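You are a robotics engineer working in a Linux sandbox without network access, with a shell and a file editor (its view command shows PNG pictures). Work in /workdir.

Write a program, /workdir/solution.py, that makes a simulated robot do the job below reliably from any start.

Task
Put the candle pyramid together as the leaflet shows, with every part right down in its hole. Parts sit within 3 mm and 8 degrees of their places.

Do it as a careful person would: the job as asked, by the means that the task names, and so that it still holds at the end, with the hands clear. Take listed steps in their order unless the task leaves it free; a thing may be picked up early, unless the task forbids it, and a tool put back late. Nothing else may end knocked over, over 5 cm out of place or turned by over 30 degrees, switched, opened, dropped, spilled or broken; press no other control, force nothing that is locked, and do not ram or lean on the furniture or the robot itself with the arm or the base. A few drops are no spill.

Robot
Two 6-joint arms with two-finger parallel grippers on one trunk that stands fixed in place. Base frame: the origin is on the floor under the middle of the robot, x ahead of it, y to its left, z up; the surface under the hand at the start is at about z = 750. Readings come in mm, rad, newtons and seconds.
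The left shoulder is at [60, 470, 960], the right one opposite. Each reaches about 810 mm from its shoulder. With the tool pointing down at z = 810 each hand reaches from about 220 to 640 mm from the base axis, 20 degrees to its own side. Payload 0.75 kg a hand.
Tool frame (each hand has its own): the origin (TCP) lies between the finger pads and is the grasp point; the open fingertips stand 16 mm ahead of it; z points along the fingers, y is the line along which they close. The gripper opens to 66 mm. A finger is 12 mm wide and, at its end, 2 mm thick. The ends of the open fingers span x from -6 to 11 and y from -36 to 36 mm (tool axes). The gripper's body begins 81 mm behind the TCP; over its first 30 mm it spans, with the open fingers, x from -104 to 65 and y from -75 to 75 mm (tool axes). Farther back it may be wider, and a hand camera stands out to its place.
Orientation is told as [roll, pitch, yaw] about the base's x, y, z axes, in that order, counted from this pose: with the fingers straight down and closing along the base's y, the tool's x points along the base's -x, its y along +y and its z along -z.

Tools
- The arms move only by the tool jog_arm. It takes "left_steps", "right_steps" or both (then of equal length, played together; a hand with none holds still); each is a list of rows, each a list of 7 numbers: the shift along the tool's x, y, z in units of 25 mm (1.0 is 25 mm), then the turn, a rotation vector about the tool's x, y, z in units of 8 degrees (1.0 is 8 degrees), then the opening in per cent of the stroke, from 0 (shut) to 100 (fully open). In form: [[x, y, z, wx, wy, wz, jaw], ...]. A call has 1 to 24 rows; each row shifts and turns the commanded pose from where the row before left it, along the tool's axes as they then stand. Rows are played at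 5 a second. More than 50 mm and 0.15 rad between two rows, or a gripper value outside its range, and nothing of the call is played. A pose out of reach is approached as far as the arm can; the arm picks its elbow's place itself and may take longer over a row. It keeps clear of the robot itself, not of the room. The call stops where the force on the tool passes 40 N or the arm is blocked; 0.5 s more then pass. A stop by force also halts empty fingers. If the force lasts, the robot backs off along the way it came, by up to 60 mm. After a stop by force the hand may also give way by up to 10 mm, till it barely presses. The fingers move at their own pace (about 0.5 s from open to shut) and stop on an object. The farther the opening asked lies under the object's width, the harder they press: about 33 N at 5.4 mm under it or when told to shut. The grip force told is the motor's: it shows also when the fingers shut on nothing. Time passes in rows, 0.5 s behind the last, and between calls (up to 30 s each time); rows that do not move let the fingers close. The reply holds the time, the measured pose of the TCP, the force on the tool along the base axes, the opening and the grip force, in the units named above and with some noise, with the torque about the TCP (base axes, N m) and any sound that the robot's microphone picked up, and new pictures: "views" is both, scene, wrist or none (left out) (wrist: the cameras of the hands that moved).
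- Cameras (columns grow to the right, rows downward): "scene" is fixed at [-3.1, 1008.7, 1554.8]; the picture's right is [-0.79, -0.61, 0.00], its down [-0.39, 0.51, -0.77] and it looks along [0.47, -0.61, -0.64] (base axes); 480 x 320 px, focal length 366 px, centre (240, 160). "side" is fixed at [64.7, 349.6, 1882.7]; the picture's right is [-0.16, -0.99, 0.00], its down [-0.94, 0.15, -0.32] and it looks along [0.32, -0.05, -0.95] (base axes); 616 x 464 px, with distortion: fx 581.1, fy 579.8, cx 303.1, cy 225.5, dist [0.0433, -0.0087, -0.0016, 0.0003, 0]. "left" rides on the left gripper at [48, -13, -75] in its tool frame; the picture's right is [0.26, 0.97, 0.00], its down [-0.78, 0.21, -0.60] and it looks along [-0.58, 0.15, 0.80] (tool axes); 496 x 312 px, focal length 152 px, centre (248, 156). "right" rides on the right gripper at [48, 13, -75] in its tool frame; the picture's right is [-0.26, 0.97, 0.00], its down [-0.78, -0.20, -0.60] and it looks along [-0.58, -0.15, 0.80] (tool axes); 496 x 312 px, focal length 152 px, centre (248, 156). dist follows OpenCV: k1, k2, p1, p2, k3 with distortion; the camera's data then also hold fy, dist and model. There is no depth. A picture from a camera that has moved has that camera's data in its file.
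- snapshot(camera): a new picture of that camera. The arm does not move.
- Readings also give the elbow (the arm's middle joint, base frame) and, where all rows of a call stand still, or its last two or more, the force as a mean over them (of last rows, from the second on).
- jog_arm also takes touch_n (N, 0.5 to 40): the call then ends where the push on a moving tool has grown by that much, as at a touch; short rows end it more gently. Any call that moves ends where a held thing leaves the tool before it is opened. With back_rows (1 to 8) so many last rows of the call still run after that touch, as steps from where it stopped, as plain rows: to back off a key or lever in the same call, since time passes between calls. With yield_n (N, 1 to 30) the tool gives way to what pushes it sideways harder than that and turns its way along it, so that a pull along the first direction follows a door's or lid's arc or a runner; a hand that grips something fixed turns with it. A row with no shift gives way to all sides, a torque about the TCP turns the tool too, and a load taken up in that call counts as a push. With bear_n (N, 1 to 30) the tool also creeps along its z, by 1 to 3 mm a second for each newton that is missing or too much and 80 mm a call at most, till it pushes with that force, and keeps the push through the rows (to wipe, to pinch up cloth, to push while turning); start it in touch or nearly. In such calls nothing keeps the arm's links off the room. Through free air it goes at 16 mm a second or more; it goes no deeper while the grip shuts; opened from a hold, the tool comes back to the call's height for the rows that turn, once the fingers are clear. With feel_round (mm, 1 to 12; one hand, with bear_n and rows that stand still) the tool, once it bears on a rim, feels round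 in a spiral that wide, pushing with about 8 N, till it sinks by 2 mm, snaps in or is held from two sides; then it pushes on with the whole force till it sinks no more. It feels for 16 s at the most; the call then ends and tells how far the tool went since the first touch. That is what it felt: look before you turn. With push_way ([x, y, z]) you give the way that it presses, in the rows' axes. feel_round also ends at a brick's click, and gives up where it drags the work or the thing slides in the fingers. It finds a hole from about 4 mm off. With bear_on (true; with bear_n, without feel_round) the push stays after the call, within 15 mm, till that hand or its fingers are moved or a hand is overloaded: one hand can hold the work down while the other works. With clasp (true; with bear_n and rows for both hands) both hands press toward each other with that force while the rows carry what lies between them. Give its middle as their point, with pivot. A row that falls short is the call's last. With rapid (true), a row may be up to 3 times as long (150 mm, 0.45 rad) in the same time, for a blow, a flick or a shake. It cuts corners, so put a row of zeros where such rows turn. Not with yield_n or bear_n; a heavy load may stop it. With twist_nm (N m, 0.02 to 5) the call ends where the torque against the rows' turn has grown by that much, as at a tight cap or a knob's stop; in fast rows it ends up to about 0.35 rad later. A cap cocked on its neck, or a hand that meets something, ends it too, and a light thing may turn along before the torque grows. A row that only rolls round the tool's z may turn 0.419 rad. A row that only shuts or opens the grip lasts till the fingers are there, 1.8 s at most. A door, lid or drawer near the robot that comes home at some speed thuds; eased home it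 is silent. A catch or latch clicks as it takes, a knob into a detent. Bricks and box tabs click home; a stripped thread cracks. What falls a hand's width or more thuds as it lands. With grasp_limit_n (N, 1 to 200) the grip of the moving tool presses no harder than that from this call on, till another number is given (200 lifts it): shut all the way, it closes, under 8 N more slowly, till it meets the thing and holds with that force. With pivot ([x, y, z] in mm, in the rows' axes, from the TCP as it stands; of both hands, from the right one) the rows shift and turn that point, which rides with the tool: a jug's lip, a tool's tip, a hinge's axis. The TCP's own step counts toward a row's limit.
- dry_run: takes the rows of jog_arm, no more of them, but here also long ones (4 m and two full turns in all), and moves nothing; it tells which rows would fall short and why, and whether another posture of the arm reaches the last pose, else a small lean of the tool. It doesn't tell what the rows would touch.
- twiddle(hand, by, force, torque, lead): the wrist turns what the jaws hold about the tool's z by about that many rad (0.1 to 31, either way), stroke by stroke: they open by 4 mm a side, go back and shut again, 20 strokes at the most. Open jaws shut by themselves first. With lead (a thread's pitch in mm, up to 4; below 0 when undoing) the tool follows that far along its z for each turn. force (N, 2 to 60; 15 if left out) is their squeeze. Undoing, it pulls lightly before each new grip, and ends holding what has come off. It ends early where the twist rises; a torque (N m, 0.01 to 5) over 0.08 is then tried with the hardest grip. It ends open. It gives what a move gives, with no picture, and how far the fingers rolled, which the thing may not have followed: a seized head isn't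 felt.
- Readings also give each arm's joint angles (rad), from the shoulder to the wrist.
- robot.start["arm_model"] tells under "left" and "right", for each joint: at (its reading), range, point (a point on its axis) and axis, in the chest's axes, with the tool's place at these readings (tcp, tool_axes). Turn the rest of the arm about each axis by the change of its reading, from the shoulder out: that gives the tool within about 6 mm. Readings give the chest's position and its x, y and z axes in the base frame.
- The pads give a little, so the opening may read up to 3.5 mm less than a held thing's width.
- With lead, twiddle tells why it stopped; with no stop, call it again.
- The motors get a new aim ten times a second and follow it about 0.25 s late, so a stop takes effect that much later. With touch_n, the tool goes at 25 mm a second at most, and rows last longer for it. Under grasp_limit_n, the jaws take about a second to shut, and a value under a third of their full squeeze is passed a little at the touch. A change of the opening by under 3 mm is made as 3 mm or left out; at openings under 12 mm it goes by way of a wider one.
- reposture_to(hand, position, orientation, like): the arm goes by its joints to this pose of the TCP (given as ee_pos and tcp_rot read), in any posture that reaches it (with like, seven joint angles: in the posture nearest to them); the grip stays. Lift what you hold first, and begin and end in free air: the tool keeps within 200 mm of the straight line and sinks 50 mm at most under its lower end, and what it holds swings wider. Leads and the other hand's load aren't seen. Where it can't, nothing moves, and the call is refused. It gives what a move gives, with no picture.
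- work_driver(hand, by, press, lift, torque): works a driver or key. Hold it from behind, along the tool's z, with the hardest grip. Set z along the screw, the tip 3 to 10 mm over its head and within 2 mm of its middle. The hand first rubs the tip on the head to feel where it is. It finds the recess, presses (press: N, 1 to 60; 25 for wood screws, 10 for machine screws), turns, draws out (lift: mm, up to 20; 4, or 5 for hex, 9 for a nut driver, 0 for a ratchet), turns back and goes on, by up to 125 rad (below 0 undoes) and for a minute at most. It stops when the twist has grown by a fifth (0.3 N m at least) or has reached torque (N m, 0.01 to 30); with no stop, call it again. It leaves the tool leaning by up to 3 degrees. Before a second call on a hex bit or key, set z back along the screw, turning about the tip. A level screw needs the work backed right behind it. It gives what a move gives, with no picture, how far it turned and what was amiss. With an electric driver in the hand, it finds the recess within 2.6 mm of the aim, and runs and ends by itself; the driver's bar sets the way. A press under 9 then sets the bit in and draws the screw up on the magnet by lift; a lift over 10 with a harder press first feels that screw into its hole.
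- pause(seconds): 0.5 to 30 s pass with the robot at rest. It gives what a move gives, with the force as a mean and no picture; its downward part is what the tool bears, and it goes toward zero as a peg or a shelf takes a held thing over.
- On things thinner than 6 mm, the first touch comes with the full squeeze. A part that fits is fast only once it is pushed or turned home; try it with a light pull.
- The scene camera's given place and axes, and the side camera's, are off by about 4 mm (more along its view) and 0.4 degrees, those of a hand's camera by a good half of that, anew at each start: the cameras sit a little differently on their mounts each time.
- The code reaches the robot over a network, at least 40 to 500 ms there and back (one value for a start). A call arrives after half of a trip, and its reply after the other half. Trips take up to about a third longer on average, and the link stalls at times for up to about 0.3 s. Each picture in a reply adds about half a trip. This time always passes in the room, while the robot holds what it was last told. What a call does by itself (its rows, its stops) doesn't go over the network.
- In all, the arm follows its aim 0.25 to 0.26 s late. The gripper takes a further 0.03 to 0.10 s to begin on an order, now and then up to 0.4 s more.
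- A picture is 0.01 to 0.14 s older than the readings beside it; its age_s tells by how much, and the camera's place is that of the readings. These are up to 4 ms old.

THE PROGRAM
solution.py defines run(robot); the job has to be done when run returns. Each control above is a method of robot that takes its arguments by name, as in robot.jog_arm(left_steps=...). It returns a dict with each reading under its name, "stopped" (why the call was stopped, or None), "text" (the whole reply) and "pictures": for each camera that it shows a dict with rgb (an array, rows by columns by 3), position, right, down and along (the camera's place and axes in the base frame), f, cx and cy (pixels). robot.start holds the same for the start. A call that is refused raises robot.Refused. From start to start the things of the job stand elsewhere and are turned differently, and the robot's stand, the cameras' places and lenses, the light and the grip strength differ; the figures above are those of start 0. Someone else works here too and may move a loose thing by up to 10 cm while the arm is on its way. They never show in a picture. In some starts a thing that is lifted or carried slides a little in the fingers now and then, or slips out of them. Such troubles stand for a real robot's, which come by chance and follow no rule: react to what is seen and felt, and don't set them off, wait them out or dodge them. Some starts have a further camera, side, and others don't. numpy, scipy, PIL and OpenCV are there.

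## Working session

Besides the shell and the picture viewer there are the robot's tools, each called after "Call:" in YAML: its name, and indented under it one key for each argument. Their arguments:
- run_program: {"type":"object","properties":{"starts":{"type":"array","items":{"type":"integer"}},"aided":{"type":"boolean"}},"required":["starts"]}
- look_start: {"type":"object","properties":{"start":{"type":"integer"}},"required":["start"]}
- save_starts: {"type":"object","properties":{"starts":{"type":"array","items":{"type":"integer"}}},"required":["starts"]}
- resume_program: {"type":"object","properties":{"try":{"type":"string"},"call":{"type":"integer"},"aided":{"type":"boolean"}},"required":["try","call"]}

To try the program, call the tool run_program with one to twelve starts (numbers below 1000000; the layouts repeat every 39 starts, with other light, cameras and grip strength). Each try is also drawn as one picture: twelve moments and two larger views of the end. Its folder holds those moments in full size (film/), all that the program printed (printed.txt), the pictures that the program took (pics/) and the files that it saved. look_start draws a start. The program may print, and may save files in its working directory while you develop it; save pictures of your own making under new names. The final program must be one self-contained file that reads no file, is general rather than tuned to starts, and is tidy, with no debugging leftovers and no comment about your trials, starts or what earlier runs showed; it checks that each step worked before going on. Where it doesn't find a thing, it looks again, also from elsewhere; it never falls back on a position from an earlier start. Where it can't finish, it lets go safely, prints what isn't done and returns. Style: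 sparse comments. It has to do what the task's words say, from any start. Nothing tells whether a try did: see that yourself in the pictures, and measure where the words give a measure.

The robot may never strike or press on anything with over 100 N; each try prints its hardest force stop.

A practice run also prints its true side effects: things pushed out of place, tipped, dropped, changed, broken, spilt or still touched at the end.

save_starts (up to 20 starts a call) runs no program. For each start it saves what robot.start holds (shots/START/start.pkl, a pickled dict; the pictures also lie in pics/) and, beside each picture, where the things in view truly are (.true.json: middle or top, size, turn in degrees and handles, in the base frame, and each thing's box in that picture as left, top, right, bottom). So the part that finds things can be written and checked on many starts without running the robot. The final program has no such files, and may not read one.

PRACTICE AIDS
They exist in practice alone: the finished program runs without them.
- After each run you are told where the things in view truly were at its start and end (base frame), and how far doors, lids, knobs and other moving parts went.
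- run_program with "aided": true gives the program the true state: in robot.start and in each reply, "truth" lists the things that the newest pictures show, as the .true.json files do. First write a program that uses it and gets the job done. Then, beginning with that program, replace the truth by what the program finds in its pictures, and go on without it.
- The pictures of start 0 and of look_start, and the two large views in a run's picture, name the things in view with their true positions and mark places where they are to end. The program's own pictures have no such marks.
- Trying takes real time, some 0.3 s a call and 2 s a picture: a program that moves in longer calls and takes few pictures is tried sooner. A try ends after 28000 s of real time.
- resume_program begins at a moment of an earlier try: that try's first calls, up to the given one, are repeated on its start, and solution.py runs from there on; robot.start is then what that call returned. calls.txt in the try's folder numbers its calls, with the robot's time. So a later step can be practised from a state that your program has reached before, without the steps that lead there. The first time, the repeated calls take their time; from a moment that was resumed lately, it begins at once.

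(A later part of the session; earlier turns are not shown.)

```bash
cd /workdir && cat src/i_hands.py
```

```text
# ---------------------------------------------------------------- taking and leaving parts

PECKS = [(0, 0), (0, 0), (1, 0), (-1, 0), (0, 1), (0, -1), (2, 0), (-2, 0), (1.2, 1.3), (-1.2, -1.3), (1.2, -1.3), (-1.2, 1.3)]


def matched(kind, T, like):
    """Among a part's equal poses, the one that is nearest to `like`."""
    if not kind.folds:
        return pose(T[:3, 3], swing(like[:3, 2], T[:3, 2]) @ like[:3, :3])
    return min((T @ spin(a) for a in kind.spins()), key=lambda U: norm(gap(U, like)[3:]))


def track(cell, views, part, *drifts):
    """Fits a part to fresh views, allowing it ever larger moves. Tells how well they bear it out, None if it is hidden."""
    node, start, best = part.node, part.node.T, None
    targets = [node] + [rider.node for rider in cell.riders(part) if rider.seat]
    if support(views, targets)[1] < 12:
        return None
    for k, drift in enumerate(drifts):
        node.T, cov = start, part.cov + drift
        if k:
            align(views, targets, node, cov)
        found = fit(views, targets, {node: (start, cov)}, ROUGH[2:] + FINE)[node]
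        score, count = support(views, targets)
        if best is None or score > best[0] + 0.05 + 3 / (count + 1):
            best = score, node.T, found
        if score > 0.8:
            break
    score, node.T, part.cov = best if best[0] > 0.4 else (best[0], start, part.cov)
    return score


def pin(view, part, point, excess):
    """Moves a part along the line of sight, where a picture tells least, till a point of it is lower by `excess`."""
    ray = unit(apply(part.node.world(), point) - view.eye())
    part.node.T = shifted(part.node.T, ray @ part.node.parent.world()[:3, :3] * excess / max(-ray[2], 0.5))


def hovering(part):
    """How far a loose part seems to be above its holder or the mat."""
    T, holder = part.node.T, in_holder(part)
    if holder is not None:
        return T[2, 3] - holder[2, 3]
    x, _, z = apply(T, part.kind.points).T
    low = z[(x > MAT_X[0]) & (x < MAT_X[1])].min(initial=9.0)
    return low if abs(low) < 3 else 0.0


def track_loose(cell, view, part):
    key = part.node.T[:3, :3] @ part.kind.key
    score = (track_seated(cell, [view], part) if part.seat else
             track(cell, [view], part, about(spread(0.3, 1), key), about(spread((6, 6, 1.5), 10), key)))
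    if score is not None and score < 0.45:
        raise Lost(part)
    if part.node.parent is cell.kit:
        pin(view, part, part.kind.key, 0.8 * hovering(part))


def track_held(cell, view, part):
    """A held part keeps to the pads' plane; it may swing about their middle, or slide down between them."""
    pad, down = PAD - part.node.T[:3, 3], np.r_[part.arm.hand()[2, :3] * (1, 0, 1), 0, 0, 0]
    slip = np.outer(down, down)
    score = track(cell, [view], part, about(spread((0.12, 0.08, 0.12), 0.4) + 0.05 * slip, pad),
                  about(spread((0.5, 0.2, 0.5), (3, 8, 3)) + 12 * slip, pad))
    if score is not None and score < 0.4:
        score = track(cell, [view], part, about(spread(1, 1), pad), about(spread((4, 0.3, 4), (6, 30, 6)) + 40 * slip, pad))
    if score is not None and score < 0.35:
        raise Lost(part)


def orient(cell, views, part):
    """Finds how the disc or the hub is turned, from its holes and from what it carries."""
    node, start, found = part.node, part.node.T, []
    targets = [node] + [rider.node for rider in cell.riders(part)]
    step, period = (20, 180) if part.kind is DISC else (10, 60)
    for turn in range(0, 360 if len(targets) > 1 else period, step):
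        node.T = start @ spin(turn * DEG)
        cov = fit(views, targets, {node: (node.T, spread(0.3, (0.5, 0.5, 8)))}, ROUGH[2:] + FINE[:3])[node]
        found.append((support(views, targets)[0], -turn, node.T, cov))
    score, _, node.T, part.cov = max(found)
    return score


def track_seated(cell, views, part):
    """The disc and the hub turn freely, and the frame may lean."""
    score = track(cell, views, part, spread((0.2, 0.2, 0.05), (0.3, 0.3, 3)), spread((0.4, 0.4, 0.1), (0.8, 0.8, 15)),
                  spread((4, 4, 0.2), (2.5, 2.5, 6)))
    if score is not None and score < 0.55 and part.kind in (DISC, HUB):
        return orient(cell, views, part)
    return score


def track_carrier(cell, views, seat):
    for part in cell.parts:
        if part.node is seat.on:
            score = track_seated(cell, views, part)
            if score is not None and score < 0.4:
                raise Lost(part)


def seize(cell, part, stance):
    """Shuts the fingers on a part. False if it turns out to lie otherwise than the plan assumed."""
    arm, grasp = stance.arm, stance.grasp

    def goal(back):
        return shifted(matched(part.kind, part.world(), stance.T) @ grasp.T, stance.way * back)

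    def review(view):
        for other in cell.parts:
            near = norm(apply(other.world(), other.kind.key) - goal(0)[:3, 3]) < 110
            if other is part or near and not other.seat and not part.tries:
                track_loose(cell, view, other)

    park(cell, cell.other(arm))
    arm.opening = stance.opening / 0.66
    reach(cell, arm, lambda: goal(BACK_OFF), review)
    for back, tolerance in ((13, 1.5), (0, 0.7), (0, 0.7), (0, None)):
        track_loose(cell, cell.look(arm), part)
        moved, left = gap(goal(0), stance.T @ grasp.T), gap(goal(0), arm.hand())
        if back and (norm(moved[:3]) > 4 or norm(moved[3:]) > 7 * DEG):
            return False
        if tolerance is None or norm(left[:3]) < 1.0:
            break
        slide(cell, arm, goal(back), 6.0, tolerance)
    cell.grip(arm, 0)
    if not -4.5 < arm.width - grasp.width < 2.5 or arm.width < 1.2:
        cell.grip(arm, stance.opening)
        back_off(cell, arm, stance.way)
        raise Trouble('the grip on the %s is wrong' % part.kind.name)
    return True


def take(cell, part, stance):
    """Grasps a part and lifts it clear."""
    arm, grasp = stance.arm, stance.grasp
    if not seize(cell, part, stance):
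        return False
    T = inv(arm.hand()) @ part.world()
    pinched = apply(matched(part.kind, T, inv(grasp.T)) @ grasp.T, PAD)
    T = shifted(T, -Y * pinched[1])
    part.hang(arm, T, about(spread((0.8, 0.3, 0.6), 2), PAD - T[:3, 3]))
    slide(cell, arm, shifted(arm.hand(), Z * stance.rise), 5.0)
    track_held(cell, cell.look(arm), part)
    return True


def lean(part):
    """How far the top of the cross frame or of the hub stands off its place."""
    top = Z * part.kind.key[2]
    return norm((apply(part.world(), top) - apply(part.seat.world(), top))[:2])


def straighten(cell, part, turn=0.0):
    """Takes hold of the cross frame or the hub where it sits, sets the frame upright by it and, if asked, turns it."""
    upright, found = matched(part.kind, part.seat.world(), part.world()), []
    for arm, turn in itertools.product(cell.arms, {turn, turn / 2}):
        site = Site(cell, arm, part, part.world(), 0)
        change = upright @ spin(turn) @ inv(part.world())
        for grasp in FINIAL if part.kind is HUB else part.kind.grasps:
            site.reached[grasp] = sorted((max(cost, awkwardness(arm, end)), a) for cost, a in site.reachable(grasp)
                                         for end in [arm.solve(change @ site.T @ spin(a) @ grasp.T)] if end is not None)
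            stance = site.stance(grasp)
            if stance:
                found.append((stance.cost + grasp.cost - 3 * abs(turn), len(found), stance, turn))
    if not found:
        raise Trouble('there is no hold on the %s' % part.kind.name)
    stance, turn = min(found)[2:]
    arm = stance.arm
    if not seize(cell, part, stance):
        return
    T = matched(part.kind, part.seat.world(), part.world()) @ spin(turn)
    pads, held = arm.hand() @ pose(PAD), apply(inv(part.world()) @ arm.hand(), PAD)
    goal = pose(np.r_[apply(T, held)[:2], pads[2, 3]], rot(Z * turn) @ pads[:3, :3]) @ pose(-PAD)
    try:
        slide(cell, arm, goal, 5.0)
        part.rest(T, spread((1, 1, 0.2), (1, 1, 3)), part.seat.on, part.seat)
        cell.look(arm, pressed=True)
        slide(cell, arm, nudge(goal, 0.7 * gap(arm.hand(), arm.node.T) * (1, 1, 0, 0, 0, 0)), 3.0, 0.7)
    finally:
        cell.grip(arm, stance.opening)
    back_off(cell, arm, rot(Z * turn) @ stance.way)
    track_loose(cell, cell.look(arm), part)


def grasp_now(part, planned):
    """The planned grasp, corrected to how the part hangs in the hand."""
    grasp = Grasp((0, 0, 0), 0, 0, planned.width, 0)
    grasp.T = inv(matched(part.kind, part.node.T, inv(planned.T)))
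    return grasp


class Insertion:
    """Lowers a held part into a seat, aiming by the hand's camera and trying around the aim where a rim stops it."""

    def __init__(self, cell, part, seat, stance):
        self.cell, self.part, self.seat, self.stance, self.arm = cell, part, seat, stance, stance.arm
        self.offset = np.zeros(3)

    def goal(self, height):
        T = shifted(matched(self.part.kind, self.seat.world(), self.stance.T), Z * height + self.offset)
        return T @ grasp_now(self.part, self.stance.grasp).T

    def entrance(self):
        """The pose from which the part is lowered; a little lower than planned where the arm is at its limit."""
        return first_reached(self.arm, [self.goal(self.stance.rise + self.seat.drop - less) for less in (0, 3, 6, 9)])

    def miss(self, T=None):
        """Where the part's tip is from the aim at the bottom of the seat."""
        return (self.part.world() if T is None else T)[:3, 3] - self.seat.world()[:3, 3] - self.offset

    def observe(self, pressed=False):
        self.view = self.cell.look(self.arm, pressed)
        track_carrier(self.cell, [self.view], self.seat)
        track_held(self.cell, self.view, self.part)
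        return self.miss(self.part.node.world())

    def review(self, view=None):
        """Chooses the stance anew if the part has shifted in the hand or the seat has turned."""
        if view:
            track_carrier(self.cell, [view], self.seat)
            track_held(self.cell, view, self.part)
        change = gap(self.goal(self.seat.drop), self.stance.T @ self.stance.grasp.T)
        if norm(change[:3]) > 2.5 or norm(change[3:]) > 4 * DEG:
            stance = site_at(self.cell, self.arm, self.part, self.seat).stance(grasp_now(self.part, self.stance.grasp))
            if stance is None:
                raise Trouble('the %s hangs badly in the hand' % self.part.kind.name)
            self.stance = stance

    def move(self, height, step=6.0):
        slide(self.cell, self.arm, self.goal(height), step)

    def aim(self, gate, hover):
        """Holds the tip where turning the shoulder alone takes it through the rim; gives that turn for each mm."""
        for _ in range(4):
            q, tip = solved(self.arm, self.goal(gate - 0.5)), self.part.node.T[:3, 3]
            arc = self.arm.jacobian(q, tip)[:3, 1]
            slide(self.cell, self.arm, self.arm.hand(q + SHOULDER * hover / arc[2]), 4.0, 0.45, tip, unit(arc))
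            miss = self.observe()
            if norm((miss + arc * (gate - 0.5 - miss[2]) / arc[2])[:2]) < 0.6 and abs(miss[2] - gate - hover) < 2.5:
                break
        return SHOULDER / -arc[2]

    def enter(self, gate, floor):
        """Takes the tip through a rim and on to the height `floor`, or as near to that as it goes freely."""
        ahead = unit((self.seat.world()[:3, 3] - apply(self.arm.hand(), self.arm.mount[:3, 3])) * (1, 1, 0))
        for k, (a, b) in enumerate(PECKS):
            self.offset = a * ahead + b * cross(Z, ahead)
            down, start = self.aim(gate, 3.5 if k else 5.0), self.arm.q
            length = self.miss()[2] - gate + 5
            self.cell.follow(self.arm, [start + down * length * share for share in (0.3, 0.65, 1)])
            height = self.observe(True)[2]
            if gate - 2.5 < height < gate - 1.3:
                self.cell.follow(self.arm, [start + down * (length + more) for more in (1.5, 3)])
                height = self.observe(True)[2]
            if height < gate - 2.5:
                self.offset *= 0.5 * (norm(self.part.node.T[:3, 3] - PAD) < 80)
                if self.sink(floor):
                    return
                height = self.observe(True)[2]
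                if height < max(gate - 6, floor + 2.5):
                    return
            if abs(height - gate) > 0.8:
                pin(self.view, self.part, np.zeros(3), 0.7 * (height - gate))
            self.cell.follow(self.arm, [start - down])
        raise Trouble('the %s does not go in' % self.part.kind.name)

    def sink(self, height):
        """Goes down in short steps for as long as the part follows. Tells whether it got there."""
        while self.miss()[2] > height + 1:
            before = self.miss()[2]
            self.move(max(before - 5, height), 3.0)
            if self.miss()[2] > max(before - 0.4 * min(5, before - height), height + 1):
                return False
        return True

    def run(self):
        cell, arm, gates, drop = self.cell, self.arm, self.seat.gates, self.seat.drop
        self.review()
        reach(cell, arm, self.entrance, self.review)
        self.observe()
        stance = self.stance
        for gate, floor in zip(gates, [g + HOVER for g in gates[1:]] + [drop + 0.5 - min(self.part.tries, 2)]):
            if self.miss()[2] > gate + HOVER + 8:
                self.move(gate + HOVER - 4, 5.0)
                self.observe()
            self.enter(gate, floor)
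        if not gates:
            self.sink(0.0)
        T = shifted(self.part.world(), -Z * self.miss()[2])
        cell.grip(arm, stance.opening)
        self.part.rest(T, spread(0.5, 1), self.seat.on)
        back_off(cell, arm, stance.way)


def seated(cell, views, part, seat, strict=False):
    """Measures a part that should be in a seat, and notes whether it is."""
    track_carrier(cell, views, seat)
    sag = spin(4 * DEG, Y, (12, 0, 0)) if part.kind is VANE and seat.final else np.eye(4)
    target = matched(part.kind, seat.world() @ sag, part.world())
    play = 10.0 if part.kind in (CROSS, HUB) and seat.final and not strict else 0.0
    part.rest(target, spread((0.3 + play / 3, 0.3 + play / 3, 2.5), 2), seat.on)
    score = track(cell, views, part, spread(0.1, 0.1), spread((4, 4, 7), 8))
    if score is not None and score < 0.45:
        raise Lost(part)
    d, tilt = gap(part.world(), target), angle(part.world()[:3, 2], target[:3, 2])
    good = score is not None and norm(d[:2]) < (2.2 if strict else 3.5 + play) and d[2] < 2.6 - 0.6 * strict and tilt < 8 * DEG
    if good and seat.final:
        part.rest(shifted(part.world(), -Z * d[2]), spread((1, 1, 0.15), 1), seat.on, seat)
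        track(cell, views, part, spread(0.1, 0.1))
    return good


MAT_MIDDLE, MAT_GYRATION = np.array([np.mean(MAT_X), np.mean(MAT_Y), 0]), 270.0
HANDLES = [(np.array((x, y, z)), 30.2, (0, 180)) for x in (-165, -125, -85) for y, z in ((170, 13), (-245, 12))] + [
    (np.array((-170.4, -135, 13)), 40.2, (0, 90, 180, 270))]


def handle(cell, shift):
    """The arm, the tool's pose on the kit and the rack's width that pull the board this way and keep it straightest."""
    found, askew = [], gap(cell.kit.T, cell.room.T)[5]
    for arm, (at, width, headings) in itertools.product(cell.arms, HANDLES):
        sweep, lever = Sweep(cell, arm, width + 22, alone=True), cell.kit.T[:3, :3] @ (at - MAT_MIDDLE)
        turn = 0.8 * cross(lever, shift)[2] / (MAT_GYRATION ** 2 + lever @ lever)
        for heading, tilt in itertools.product(headings, range(-20, 61, 10)):
            grasp = Grasp(at, heading * DEG, tilt, width, 0).T
            T = cell.kit.T @ grasp
            path = [arm.solve(shifted(T, d - T[:3, 2] * back)) for d in (0, 1.2 * shift) for back in (0, BACK_OFF)]
            if all(q is not None for q in path) and min(sweep.room(q) for q in path[:2]) > 2.5:
                cost = max(awkwardness(arm, q) for q in path) + abs(askew + turn) / (1.5 * DEG) + abs(tilt) / 60
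                found.append((cost, len(found), arm, grasp, width))
    if not found:
        raise Trouble('the board has no free handle')
    return min(found)[2:]


def drag(cell, shift):
    """Pulls the kit's board across the table by one of its racks."""
    arm, grasp, width = handle(cell, shift)
    park(cell, cell.other(arm))
    arm.opening = (width + 22) / 0.66
    reach(cell, arm, lambda: cell.kit.T @ grasp @ pose(-BACK_OFF * Z), lambda view: None)
    for back in (15, 0):
        cell.look(arm)
        slide(cell, arm, cell.kit.T @ grasp @ pose(-back * Z), 6.0, 1.2)
    cell.grip(arm, 0)
    start, lead = arm.hand(), 8 * unit(shift)
    try:
        for _ in range(4 if abs(arm.width - width) < 5 else 0):
            goals = [shifted(start, shift + lead * share) for share in (1, 0.5, 0)]
            slide(cell, arm, first_reached(arm, goals), 3.0)
            left = (shift - gap(arm.hand(), start)[:3]) * (1, 1, 0)
            lead = lead + left
            if norm(left) < 5 or norm(lead) > 45:
                break
    finally:
        cell.kit.T = shifted(cell.kit.T, gap(arm.hand(), start)[:3] * (1, 1, 0))
        cell.resync(arm)
        cell.grip(arm, width + 22)
    back_off(cell, arm, -arm.hand()[:3, 2])
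    cell.follow_kit(cell.overview())
    for each in cell.arms:
        each.lose_bearings()
    cell.look(arm)
```

```bash
cd /workdir && cat src/e_cell.py
```

```text
# ---------------------------------------------------------------- the robot in its room

MAT_HEIGHT = 762.0
KIT, BASE = kit_shape(), base_shape()
ROOM = Shape().box(TABLE, (-265, 135), (-560, 520), (-40, -12), edges=False).box(
    OTHER, (0, 6), (-232, 197), (-10, 300), pose((127, 0, -2), rot(Y * 22 * DEG)), edges=False).done()

STAND = Shape().box(OTHER, (-250, 172), (-620, 620), (-260, -126), edges=False).lathe(
    OTHER, [(85, -126), (85, 30)], (60, 470, 0)).lathe(OTHER, [(85, -126), (85, 30)], (60, -470, 0)).done()


class Trouble(Exception):
    pass


class Lost(Trouble):
    """A part isn't where it was believed to be."""

    def __init__(self, part):
        super().__init__('the %s is not where it was' % part.kind.name)
        self.part = part


class Part:
    """A part that lies loose on the kit, hangs in an arm's hand or sits in its seat."""

    def __init__(self, kind, T, cov, on):
        self.kind, self.node, self.tries, self.moves = kind, Node(None, None, kind.shape), 0, 0
        self.rest(T, cov, on)

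    def world(self):
        return self.node.world() if self.arm is None else self.arm.hand() @ self.node.T

    def rest(self, T, cov, on, seat=None):
        self.node.T, self.node.parent = inv(on.world()) @ T, on
        self.cov, self.arm, self.seat = cov, None, seat

    def hang(self, arm, T, cov):
        self.node.T, self.node.parent = T, arm.node
        self.cov, self.arm, self.seat = cov, arm, None


class Seat:
    """A place for a part on the kit or on another part.

    `gates` are the heights over it where the part meets a rim, `drop` is the height at which it is let go, and
    `turn` is how far the hub has to be turned first to bring a slot here."""

    def __init__(self, T, gates, on, final=False, drop=0.0, turn=0.0):
        self.T, self.gates, self.on, self.final, self.drop, self.turn = T, gates, on, final, drop, turn
        self.cost = drop / 3 + (1 + abs(turn) * 0.8 if turn else 0)

    def world(self):
        return self.on.world() @ self.T


class Cell:
    def __init__(self, robot):
        self.robot, self.parts, self.hazards, self.failed, self.mats = robot, [], [], [], {}
        self.left, self.right = self.arms = Arm(robot, 'left'), Arm(robot, 'right')
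        self.kit, self.room = Node(np.eye(4), None, KIT), Node(np.eye(4), None, ROOM)
        self.base = Node(np.eye(4), self.kit, BASE)
        self.fixtures = [self.kit, self.base]
        self.stand = Node(pose(robot.start['chest position']), None, STAND)
        self.fixed = {name: Node(camera_pose(p)) for name, p in robot.start['pictures'].items()
                      if name not in ('left', 'right')}

    def other(self, arm):
        return self.right if arm is self.left else self.left

    def held(self, arm):
        return next((part for part in self.parts if part.arm is arm), None)

    def riders(self, part):
        return [p for p in self.parts if p.node.parent is part.node]

    def forget(self, part):
        for rider in self.riders(part):
            rider.rest(rider.world(), rider.cov, self.kit)
        self.parts = [p for p in self.parts if p is not part]

    def call(self, name, **arguments):
        try:
            reply = getattr(self.robot, name)(**arguments)
        except self.robot.Refused as error:
            self.left.in_step = self.right.in_step = False
            raise Trouble('refused: %s' % error)
        if 'left_ee_pos' in reply:
            for arm in self.arms:
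                arm.read(reply)
        return reply

    def play(self, arm, aims, **options):
        """Sends a row for each aim, given as joint angles. Tells whether all were played."""
        rows, T, ahead = [], arm.fk(arm.aim), list(aims)
        while ahead:
            step = inv(T) @ arm.fk(ahead[0])
            shift, turn = step[:3, 3], rotvec(step[:3, :3])
            if norm(shift) > 48 or norm(turn) > 0.14 or np.abs(ahead[0] - arm.aim).max() > 0.15:
                ahead.insert(0, (arm.aim + ahead[0]) / 2)
            else:
                rows.append([*(shift / 25).tolist(), *(turn / (8 * DEG)).tolist(), arm.opening])
                T, arm.aim = arm.fk(ahead[0]), ahead.pop(0)
        for k in range(0, len(rows), 24):
            reply = self.call('jog_arm', **{arm.side + '_steps': rows[k:k + 24]}, **options)
            arm.in_step = not reply['stopped'] and 'out of reach' not in reply['text']
            if self.held(arm) and arm.width < 1.2:
                raise Lost(self.held(arm))
            if not arm.in_step:
                return False
        return True

    def resync(self, arm):
        """Sets the commanded pose, which is unknown at first and after a stop, to where the arm rests."""
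        aim = arm.q - arm.lags(arm.q).mean(0)
        T = arm.fk(aim)
        R = T[:3, :3] @ np.diag([-1.0, 1, -1])
        turn = [math.atan2(R[2, 1], R[2, 2]), -math.asin(R[2, 0]), math.atan2(R[1, 0], R[0, 0])]
        self.call('reposture_to', hand=arm.side, position=T[:3, 3].tolist(), orientation=turn,
                  like=np.insert(aim * arm.signs, 2, 0).tolist())
        arm.aim, arm.in_step = aim, True

    def follow(self, arm, path, **options):
        """Takes the joints through these readings, leading each by its friction, and leaves them slack there."""
        if not arm.in_step:
            self.resync(arm)
        aims, last, way = [], arm.q, np.zeros(6)
        for q in path:
            moving = np.abs(q - last) > 0.05 * DEG
            way, last = np.where(moving, np.sign(q - last), way), np.where(moving, q, last)
            down, up = arm.lags(q)
            aims.append(q - (down + up) / 2 + way * (down - up) / 2)
        far = np.abs(path[-1] - arm.q) > 1.5 * DEG
        done = self.play(arm, aims + [aims[-1], path[-1] - (down + up) / 2], **options)
        if done and np.abs(arm.q - path[-1]).max() < 1.2 * DEG:
            arm.lag += 0.15 * np.array([way < 0, way > 0]) * far * (arm.q - path[-1])
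            arm.lag = np.clip(arm.lag, LAG - LAG_RANGE, LAG + LAG_RANGE)
        return done

    def settle(self, arm, goal, tolerance, point, loose=np.zeros(3)):
        """Frees the sticking joints with short kicks till a point on the tool is in place; `loose` matters less."""
        J, extra = arm.jacobian(goal, point), np.zeros(6)
        J = np.vstack([(np.eye(3) - 0.75 * np.outer(loose, loose)) @ J[:3], 35 * J[3:]])
        for _ in range(8):
            miss = goal - arm.q
            if norm(J[:3] @ miss) < tolerance and norm(J[3:] @ miss) < max(tolerance / 2, 0.4):
                return
            best = min((np.array(c, bool) for c in itertools.product((0, 1), repeat=6) if 0 < sum(c) <= 5),
                       key=lambda c: self._remainder(J, miss, c)[1] ** 2 + 0.07 * c.sum() + ((J * c * 0.06 * DEG) ** 2).sum())
            step = self._remainder(J, miss, best)[0]
            down, up = arm.lags(arm.q)
            rest, way = arm.q - (down + up) / 2, np.sign(step)
            kick, before = way * ((down - up) / 2 + extra) + step, arm.q
            if not self.play(arm, [rest + kick, rest + kick, rest + step]):
                raise Trouble('the %s arm is held up' % arm.side)
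            extra = np.where(best, np.where((arm.q - before) * way < 0.3 * np.abs(step), extra + 0.08 * DEG, 0), extra)

    @staticmethod
    def _remainder(J, miss, chosen):
        step = np.zeros(6)
        A = J[:, chosen]
        step[chosen] = np.linalg.solve(A.T @ A + 100 * np.eye(chosen.sum()), A.T @ J @ miss)
        return step, norm(J @ (miss - step))

    def grip(self, arm, width, **options):
        arm.opening = float(np.clip(width / 0.66, 0, 100))
        self.call('jog_arm', **{arm.side + '_steps': [[0] * 6 + [arm.opening]] * 3}, **options)

    def mat(self, name, picture):
        if name not in self.mats:
            colour = mat_colour(picture['rgb'])
            if colour is None:
                return next(iter(self.mats.values()), np.array([85.0, 115, 85]))
            self.mats[name] = colour
        return self.mats[name]

    def calibrate(self):
        """Finds how each hand camera sits, from its view of the fingers at several openings."""
        cameras, views = [Node(arm.mount, Node(np.eye(4))) for arm in self.arms], ([], [])
        for opening in (22, 55, 100):
            rows = [[0] * 6 + [opening]] * 4
            pictures = self.call('jog_arm', left_steps=rows, right_steps=rows, views='wrist')['pictures']
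            for arm, camera, seen in zip(self.arms, cameras, views):
                picture, fingers = pictures[arm.side], finger_nodes(camera.parent, arm.width)
                seen.append(View(picture, camera, self.mat(arm.side, picture), fingers, camera.parent))
        for arm, camera, seen in zip(self.arms, cameras, views):
            fingers = [b for view in seen for b in view.bodies]
            align(seen, fingers, camera, spread(2.5, 0.1))
            fit(seen, fingers, {camera: (arm.mount, spread(2.5, 0.12))}, ROUGH[1:] + FINE)
            arm.mount = camera.T

    def stage(self):
        """Fresh nodes for the hands as they stand, and all that a camera may see."""
        bodies = [*self.fixtures, self.room, self.stand]
        for arm in self.arms:
            arm.node = Node(arm.hand())
            bodies += finger_nodes(arm.node, arm.width) + [Node(T, None, LINK) for T in arm.links()]
            arm.body = Node(np.eye(4), arm.node, PALM)
            bodies.append(arm.body)
        for part in self.parts:
            if part.arm:
                part.node.parent = part.arm.node
        return bodies + [part.node for part in self.parts]

    def dress(self, views):
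        """Brings earlier views up to date with the parts that are known now."""
        shapes = [kind.shape for kind in KINDS]
        for view in views:
            view.bodies = [b for b in view.bodies if b.shape not in shapes] + [p.node for p in self.parts if not p.arm]
        return views

    def search_kit(self, views):
        """Matches the kit's plan against the fixed cameras' pictures, laid flat on the table."""
        cell, half = 5.0, 110
        x, y = np.mgrid[-400:1400:cell, -900:1300:cell]
        floor = np.stack([x, y, np.full(x.shape, MAT_HEIGHT)], -1)
        green, brown = np.zeros((2, *x.shape), np.float32)
        for view in views:
            uv, depth = view.project(floor)
            seen = view.inside(uv) & (depth > 0)
            mat, wood = view.lookup(MAT, uv), np.maximum(view.lookup(RACK, uv), view.lookup(BOARD, uv))
            green += seen * (mat - 0.7 * view.lookup(TABLE, uv))
            brown += seen * wood
        u, v = np.mgrid[-half:half + 1, -half:half + 1] * cell
        eye = np.array([0, 0, 2e4])
        rays = unit(np.stack([u, v, 0 * u], -1).reshape(-1, 3) - eye)
        plan = cast([(KIT, np.eye(4)), (BASE, self.base.T)], eye, rays)[1].reshape(u.shape)
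        rim = cv2.dilate((plan != OTHER).astype(np.uint8), np.ones((13, 13))) & (plan == OTHER)
        plans = (plan == MAT) - 2.0 * rim, 3.0 * ((plan == RACK) | (plan == BOARD))
        best = -np.inf
        for turn in range(0, 360, 3):
            warp = cv2.getRotationMatrix2D((half, half), turn, 1)
            score = sum(cv2.matchTemplate(seen, cv2.warpAffine(p.astype(np.float32), warp, p.shape), cv2.TM_CCORR)
                        for seen, p in zip((green, brown), plans))
            if score.max() > best:
                best, (i, j) = score.max(), np.unravel_index(score.argmax(), score.shape)
                self.kit.T = pose(floor[i + half, j + half], rot(Z * turn * DEG))

    def find_kit(self):
        views = self.overview()
        self.search_kit(views)
        align(views, self.fixtures, self.kit, sliding(10, 2))
        priors = {self.kit: (self.kit.T, sliding(10, 2)), **{v.camera: (v.camera.T, spread(5, 0.5)) for v in views}}
        fit(views, self.fixtures, priors, ROUGH + FINE)
        self.room.T = self.kit.T
        return support(views, self.fixtures)[0] > 0.4

    def follow_kit(self, views):
        """Finds the kit again after it has been shifted."""
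        align(views, self.fixtures, self.kit, sliding(6, 3))
        fit(views, self.fixtures, {self.kit: (self.kit.T, sliding(6, 3))}, ROUGH + FINE)

    def search_base(self, views):
        """Tries places all over the mat for the pyramid's base, which stands loose on it."""
        before, found = self.base.T, []
        places = np.array(list(itertools.product(range(-130, 131, 5), range(-130, 131, 5), [0])))
        rings = [(BOARD, np.c_[polygon(75, 20) + polygon(95, 28), np.full(48, BOARD_TOP)]),
                 (MAT, np.c_[polygon(122, 32), np.zeros(32)])]
        score = sum(view.lookup(colour, view.project(apply(self.kit.T, places[:, None] + ring))[0]).sum(1)
                    for view in views for colour, ring in rings)
        for turn in range(-45, 45, 10):
            self.base.T = pose(places[score.argmax()], rot(Z * turn * DEG) @ before[:3, :3])
            fit(views, [self.base], {self.base: (self.base.T, sliding(6, 6))}, ROUGH[2:] + FINE)
            found.append((support(views, [self.base])[0], turn, self.base.T))
        self.base.T = max(found)[2]

    def check_kit(self):
        """Tells whether the kit and the base still stand where they did, and finds them if not."""
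        views, same = self.overview(), True
        for node, searches in ((self.kit, (self.search_kit, self.follow_kit)), (self.base, (self.search_base,))):
            before, score = node.T, support(views, [node])[0]
            for search in searches:
                search(views)
            if support(views, [node])[0] < max(score + 0.15, 0.45):
                node.T = before
            else:
                same = False
                for arm in self.arms:
                    arm.lose_bearings()
        return same

    def overview(self):
        pictures = {name: self.call('snapshot', camera=name)['pictures'][name] for name in self.fixed}
        bodies = self.stage()
        return [View(p, self.fixed[name], self.mat(name, p), list(bodies)) for name, p in pictures.items()]

    def look(self, arm, pressed=False):
        """Takes the hand's picture and finds where the hand truly is against the kit; a pressed hand teaches nothing."""
        picture = self.call('snapshot', camera=arm.side)['pictures'][arm.side]
        bodies = [body for body in self.stage() if body is not arm.body]
        view = View(picture, Node(arm.mount, arm.node), self.mat(arm.side, picture), bodies, arm.node)
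        mean, cov = arm.belief()
        cov = cov + pressed * spread(2, 0.6)
        vague, base, tried = np.trace(cov[3:, 3:]) > (1.2 * DEG) ** 2, self.base.T, []
        for handicap, astray, pushed in ((0, 0, False), (0.02, 1, False), (0.08, 0, True), (0.04, 4, False)):
            arm.node.T, self.base.T = mean, base
            drift = sliding(8, 4) if pushed else sliding(0.4 + 0.4 * pressed, 0.2)
            if vague or astray:
                align([view], self.fixtures, arm.node, cov + spread(5, 0.7) * astray, 900)
            if pushed:
                fit([view], [self.kit], {arm.node: (mean, cov)}, ROUGH[2:] + FINE[:2])
                align([view], [self.base], self.base, drift)
            found = fit([view], self.fixtures, {arm.node: (mean, cov), self.base: (base, drift)}, ROUGH[1:] + FINE)
            score, count = support([view], self.fixtures)
            tried.append((score - handicap, handicap, score, count, arm.node.T, self.base.T, found[arm.node]))
            if all(good > 0.58 or n < 25 for good, n in (support([view], [node]) for node in self.fixtures)):
                break
        view.score, count, T, self.base.T, doubt = max(tried)[2:]
        view.sure = view.score > 0.55 and count > 28
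        arm.node.T, self.base.T = (T, self.base.T) if view.sure else (mean, base)
        if view.sure and not pressed:
            arm.learn(T, doubt)
        return view
```

```bash
cd /workdir && cat src/j_job.py
```

```text
# ---------------------------------------------------------------- the job

LEAFLET = DISC, FIR, SNOWMAN, POST, CROSS, CANDLE, HUB, VANE
UNSEEN = Shape().box(OTHER, (-290, 130), (-480, 440), (0, 175), edges=False).done()
SHIFTS = [far * np.array([-math.cos(a), math.sin(a), 0])
          for far, ways in ((0, [0]), (30, [0]), (64, [-40, 0, 35]), (100, [-25, 0, 25])) for a in np.radians(ways)]
NEAREST_BASE, MOST_STEPS, MOST_MISHAPS = 435.0, 160, 14
LOOKOUTS = {'left': ((-150, 300), (20, 320), (-160, 80), (-10, 0), (-170, -120), (0, -170)),
            'right': ((-160, -360), (20, -350), (-80, -200))}


class Job:
    def __init__(self, robot):
        self.cell, self.shifts_tried = Cell(robot), set()
        self.known = self.stowed = self.checked = False
        self.surveys = self.drags = self.audits = self.nudges = self.turns = 0

    def loose(self, kind):
        return [part for part in self.cell.parts if part.kind is kind and not part.seat]

    def lacking(self, kind):
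        return kind.count - sum(part.kind is kind and part.seat is not None for part in self.cell.parts)

    def begin(self):
        cell = self.cell
        cell.calibrate()
        for _ in range(2):
            if cell.find_kit():
                return
            for arm in cell.arms:
                cell.follow(arm, np.linspace(arm.q, solved(arm, pose(PARKS[arm.side], tool(0))), 20))
        raise Trouble('the kit is not to be seen')

    def tour(self, arm):
        """Views of the mat from above, from other places on each survey."""
        cell, views, vary = self.cell, [], min(self.surveys, 1)
        park(cell, cell.other(arm))
        for x, y in LOOKOUTS[arm.side]:
            target, slope = apply(cell.kit.T, (x, y, 20) + vary * RNG.uniform(-35, 35, 3) * (1, 1, 0)), 0.85
            slope += vary * RNG.uniform(-0.15, 0.12)
            q = vantage(cell, arm, target, 270, lambda sight, far: far / 150 + 1.5 * abs(sight[2] + slope))
            if q is not None:
                travel(cell, arm, q)
                views.append(cell.look(arm))
        return [view for view in views if view.sure]

    def survey(self):
        """Checks the known parts and searches for the others."""
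        cell = self.cell
        cell.hazards = [(UNSEEN, cell.kit.T)]
        views = [view for view in map(cell.look, cell.arms) if view.sure]
        for arm in cell.arms:
            views += self.tour(arm)
            for part in list(cell.parts):
                self.check(nearest_views(cell.dress(views), part, 3), part)
            Finder(cell, views + cell.overview()).search()
            if len(cell.parts) == sum(kind.count for kind in KINDS) and self.surveys < 2:
                break
        for kind in LEAFLET:
            for part in self.loose(kind):
                self.recognise(cell.dress(views), part)
        cell.hazards, self.known, self.surveys = [], True, self.surveys + 1

    def check(self, views, part):
        """Forgets a part that the views don't bear out; a seated one has the benefit of the doubt."""
        if part.seat:
            gone = views and support(views, [part.node])[0] < 0.5 and (track_seated(self.cell, views, part) or 1) < 0.33
        else:
            gone = not views or (track(self.cell, views, part, spread(0.5, 1), spread(3, 5)) or 0) < 0.5
        if gone:
            self.cell.forget(part)

    def recognise(self, views, part):
        """Notes a part that was found in its seat."""
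        for seat in vacant(self.cell, part, seats_of(self.cell, part.kind)):
            d = gap(part.world(), matched(part.kind, seat.world(), part.world()))
            if norm(d[:3]) < 5 and norm(d[3:]) < 10 * DEG:
                seated(self.cell, nearest_views(views, part, 3), part, seat)

    def inspect(self, arm, part, seat):
        """Sees whether a part has got into its seat; in doubt, also from the side."""
        cell = self.cell
        views = [cell.look(arm)]
        try:
            good = seated(cell, views, part, seat, strict=True)
        except Lost:
            good = False
        if not good:
            target = apply(seat.world(), part.kind.key)
            others = [(p.kind.shape, p.world()) for p in cell.parts if p is not part]
            q = vantage(cell, arm, target, 130, lambda sight, far: far / 100 + 2 * abs(sight[2] + 0.45),
                        lambda eye: cast(others, eye, unit(target - eye)[None])[0][0] > norm(target - eye) - 15)
            if q is not None:
                travel(cell, arm, q)
                views.append(cell.look(arm))
            good = seated(cell, views, part, seat)
        if good and seat.final and part.kind in (DISC, HUB) and not cell.riders(part):
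            orient(cell, views, part)
        return good

    def carry_out(self, move):
        cell, part, arm = self.cell, move.part, move.take.arm
        stance = move.take
        try:
            if not take(cell, part, stance):
                return
            stance, part.moves = move.leave, part.moves + 1
            Insertion(cell, part, move.seat, stance).run()
            if not move.seat.gates:
                track_loose(cell, cell.look(arm), part)
            elif not self.inspect(arm, part, move.seat):
                raise Trouble('the %s is not right down' % part.kind.name)
            part.tries = 0
        except Trouble:
            part.tries += 1
            cell.failed.append(stance.T @ stance.grasp.T)
            raise

    def put_away(self, arm, part):
        """Frees a hand: the part goes into a holder if that works, else it is let go close over the mat."""
        cell = self.cell
        grasp = Grasp((0, 0, 0), 0, 0, arm.width + 1.5, 0)
        grasp.T = inv(part.node.T)
        for seat in holders_of(cell, part):
            stance = site_at(cell, arm, part, seat).stance(grasp)
            if stance and part.tries < 3:
                Insertion(cell, part, seat, stance).run()
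                self.inspect(arm, part, seat)
                return
        self.let_go(arm, part)

    def let_go(self, arm, part):
        cell = self.cell
        grasp = Grasp((0, 0, 0), 0, 0, arm.width + 1.5, 0)
        grasp.T = inv(part.node.T)
        for R in (part.kind.lying, part.kind.rests[0], swing(part.node.T[:3, :3].T @ -Z, Z)):
            for seat in spots_of(cell, part, R, 60) if R is not None else ():
                stance = Site(cell, arm, part, shifted(seat.world(), 4 * Z)).stance(grasp)
                if stance and stance.cost < 4:
                    hand = stance.T @ grasp.T
                    reach(cell, arm, lambda: shifted(hand, Z * stance.rise), lambda view: None)
                    slide(cell, arm, hand, 4.0)
                    cell.grip(arm, stance.opening)
                    cell.forget(part)
                    self.known = False
                    back_off(cell, arm, stance.way)
                    return
        raise Trouble('there is no place for the %s' % part.kind.name)

    def recover(self, trouble):
        """Gets the hands free after a mishap."""
        cell = self.cell
        if not cell.check_kit():
            self.known = False
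        for arm in cell.arms:
            part = cell.held(arm)
            if part and arm.width < 1.2:
                cell.forget(part)
                cell.grip(arm, 30)
                self.known = False
            elif part:
                withdraw(cell, arm)
                if isinstance(trouble, Lost) and trouble.part is part or part.tries > 3:
                    self.let_go(arm, part)
                else:
                    part.tries += 1
                    self.put_away(arm, part)
        if isinstance(trouble, Lost):
            if trouble.part in cell.parts and not trouble.part.arm:
                cell.forget(trouble.part)
            self.known = False

    def stow(self, part):
        holders = holders_of(self.cell, part)
        move = Planner(self.cell).plan([part], holders) if holders else None
        if move and move.cost < 9:
            self.carry_out(move)

    def open_seats(self, kind):
        """Lists of seats that may be filled next, the preferred list first: far seats go before near ones."""
        cell = self.cell
        placed = [part for part in cell.parts if part.seat]
        seats = [seat for seat in seats_of(cell, kind)
                 if all(norm(seat.world()[:3, 3] - part.world()[:3, 3]) > 14 for part in placed)]
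        seats.sort(key=lambda seat: (not in_the_way(cell, kind, seat), -norm(seat.world()[:3, 3] - cell.left.shoulder)))
        if kind is CANDLE:
            return [[seat, Seat(seat.T, seat.gates, seat.on, True, drop=5.0)] for seat in seats]
        if kind is not VANE or seats and in_the_way(cell, kind, seats[0]):
            return [[seat] for seat in seats]
        # Vanes go in so that they balance, and the hub is turned to suit the arm.
        load = sum((part.seat.T[:2, 3] for part in placed if part.kind is VANE), np.zeros(2))
        even, dial = [seat for seat in seats if norm(load + seat.T[:2, 3]) < 1.1 * SLOT_AT] or seats, {}
        for turn, seat in itertools.product(np.radians(sorted(range(-160, 181, 20), key=abs)), even):
            T = spin(turn) @ seat.T
            if not turn or self.turns < 16:
                dial.setdefault(round(math.atan2(T[1, 0], T[0, 0]) / DEG) % 360, Seat(T, seat.gates, seat.on, True, turn=turn))
        return [list(dial.values()), seats]

    def dragged(self):
        return gap(self.cell.kit.T, self.cell.room.T)[:3] * (1, 1, 0)

    def helpful_shift(self, parts, seats, limit):
        """The board's place, counted from where it stood at first, that suits these parts best; None if none helps."""
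        cell, before, found = self.cell, self.cell.kit.T, []
        stage = sum(part.seat is not None for part in cell.parts)
        for k, to in enumerate(SHIFTS if self.drags < 12 else ()):
            T, way = shifted(cell.room.T, to), norm(to - self.dragged())
            if way > 20 and T[0, 3] > NEAREST_BASE and (stage, k) not in self.shifts_tried:
                cell.kit.T, planner = T, Planner(cell)
                try:
                    costs = [move.cost if move else math.inf for part in parts for move in [planner.plan([part], seats)]]
                finally:
                    cell.kit.T = before
                if min(costs) < limit:
                    found.append((np.minimum(costs, 18).mean() + (way + norm(to)) / 70, k))
        if not found:
            return None
        self.shifts_tried.add((stage, min(found)[1]))
        return SHIFTS[min(found)[1]] - 5 * X

    def shift_board(self, to):
        cell, self.nudges = self.cell, 0
        for part in [part for part in cell.parts if part.node.parent is cell.kit and not part.seat]:
            if apply(part.node.T, part.kind.points)[:, 0].min() < MAT_X[0] - 10 and in_holder(part) is None:
                self.stow(part)
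        for _ in range(4):
            way = to - self.dragged()
            if norm(way) > 16:
                self.drags += 1
                drag(cell, way / math.ceil(norm(way) / 72))

    def advance(self, kind):
        """Brings a part of this kind nearer to a seat, or shifts the board where an arm doesn't reach."""
        cell, choices = self.cell, self.open_seats(kind)
        for seats in choices:
            blocking = [part for seat in seats if not seat.turn for part in in_the_way(cell, kind, seat)]
            for part in blocking:
                if part.kind is not kind and part.moves < 3:
                    part.moves += 1
                    return self.stow(part)
            parts = [part for part in self.loose(kind) if part in blocking] or self.loose(kind)
            move = Planner(cell).plan(parts, seats)
            cost = move.cost if move else math.inf
            if not (move and move.fair):
                shift = self.helpful_shift(parts, seats, cost - 2)
                if shift is not None:
                    return self.shift_board(shift)
            if cost > 9:
                move = Planner(cell).detour(parts, seats, cost - 1) or move
            if move and move.seat.turn:
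                self.turns += 1
                hub = next(part for part in cell.parts if part.node is move.seat.on)
                return straighten(cell, hub, float(np.clip(move.seat.turn, -60 * DEG, 60 * DEG)))
            if move:
                return self.carry_out(move)
        self.known = False
        raise Trouble('there is no way to bring a %s to its place' % kind.name)

    def audit(self):
        """Looks the pyramid over from several sides; what seems amiss gets a closer look."""
        cell, views = self.cell, []
        target = apply(cell.kit.T, (0, 0, 100))
        for arm, side in ((cell.right, 0.5), (cell.left, -0.9), (cell.left, 0.0)):
            q = vantage(cell, arm, target, 230, lambda sight, far: far / 150 + norm(sight - (0.8, side, -0.5)) * 2)
            if q is not None:
                park(cell, cell.other(arm))
                travel(cell, arm, q)
                views.append(cell.look(arm))
        views, self.audits = [view for view in views if view.sure], self.audits + 1
        for part in sorted((part for part in cell.parts if part.seat), key=lambda part: LEAFLET.index(part.kind)):
            seen, before = nearest_views(views, part, 3), (part.world(), part.cov, part.seat.on, part.seat)
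            with contextlib.suppress(Lost):
                if not seen or seated(cell, seen, part, part.seat):
                    continue
            part.rest(*before)
            self.inspect(cell.left, part, part.seat)

    def step(self):
        """Does the next thing on the leaflet. False when there is none left."""
        cell = self.cell
        kind = next((kind for kind in LEAFLET if self.lacking(kind)), None)
        top = next((part for k in (HUB, CROSS) for part in cell.parts if part.kind is k and part.seat), None)
        if not self.known:
            self.survey()
        elif not self.stowed:
            self.stowed = True
            for hub in self.loose(HUB):
                self.stow(hub)
        elif kind in (HUB, None) and top and lean(top) > (2.5 if top.kind is HUB else 1.5) and self.nudges < 4:
            self.nudges += 1
            straighten(cell, top)
        elif kind and not self.loose(kind):
            self.known = False
            raise Trouble('a %s is missing' % kind.name)
        elif kind:
            self.checked = False
            self.advance(kind)
        elif norm(self.dragged()) > 42 and self.drags < 20:
            self.checked = False
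            self.shift_board(20 * unit(self.dragged()))
        elif not self.checked and self.audits < 4:
            self.checked = True
            self.audit()
        else:
            return False
        return True

    def work(self):
        trouble, mishaps = None, 0
        for _ in range(MOST_STEPS):
            try:
                if trouble:
                    self.recover(trouble)
                    trouble = None
                if not self.step():
                    return
            except Exception as error:
                trouble, mishaps = error, mishaps + 1
                print('trouble:', error)
                if mishaps > MOST_MISHAPS:
                    return

    def finish(self):
        """Frees the hands, takes them away and tells what isn't done."""
        cell = self.cell
        for arm in cell.arms:
            try:
                withdraw(cell, arm)
                if cell.held(arm):
                    self.let_go(arm, cell.held(arm))
                park(cell, arm)
            except Exception as error:
                print('trouble:', error)
        undone = ['%d x %s' % (self.lacking(kind), kind.name) for kind in LEAFLET if self.lacking(kind)]
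        undone += ['the frame leans' for part in cell.parts if part.kind is HUB and part.seat and lean(part) > 4]
        print('not done: ' + ', '.join(undone) if undone else 'the pyramid is complete')


def run(robot):
    job = Job(robot)
    try:
        job.begin()
    except Trouble as error:
        print('nothing is done:', error)
        return
    job.work()
    job.finish()
```

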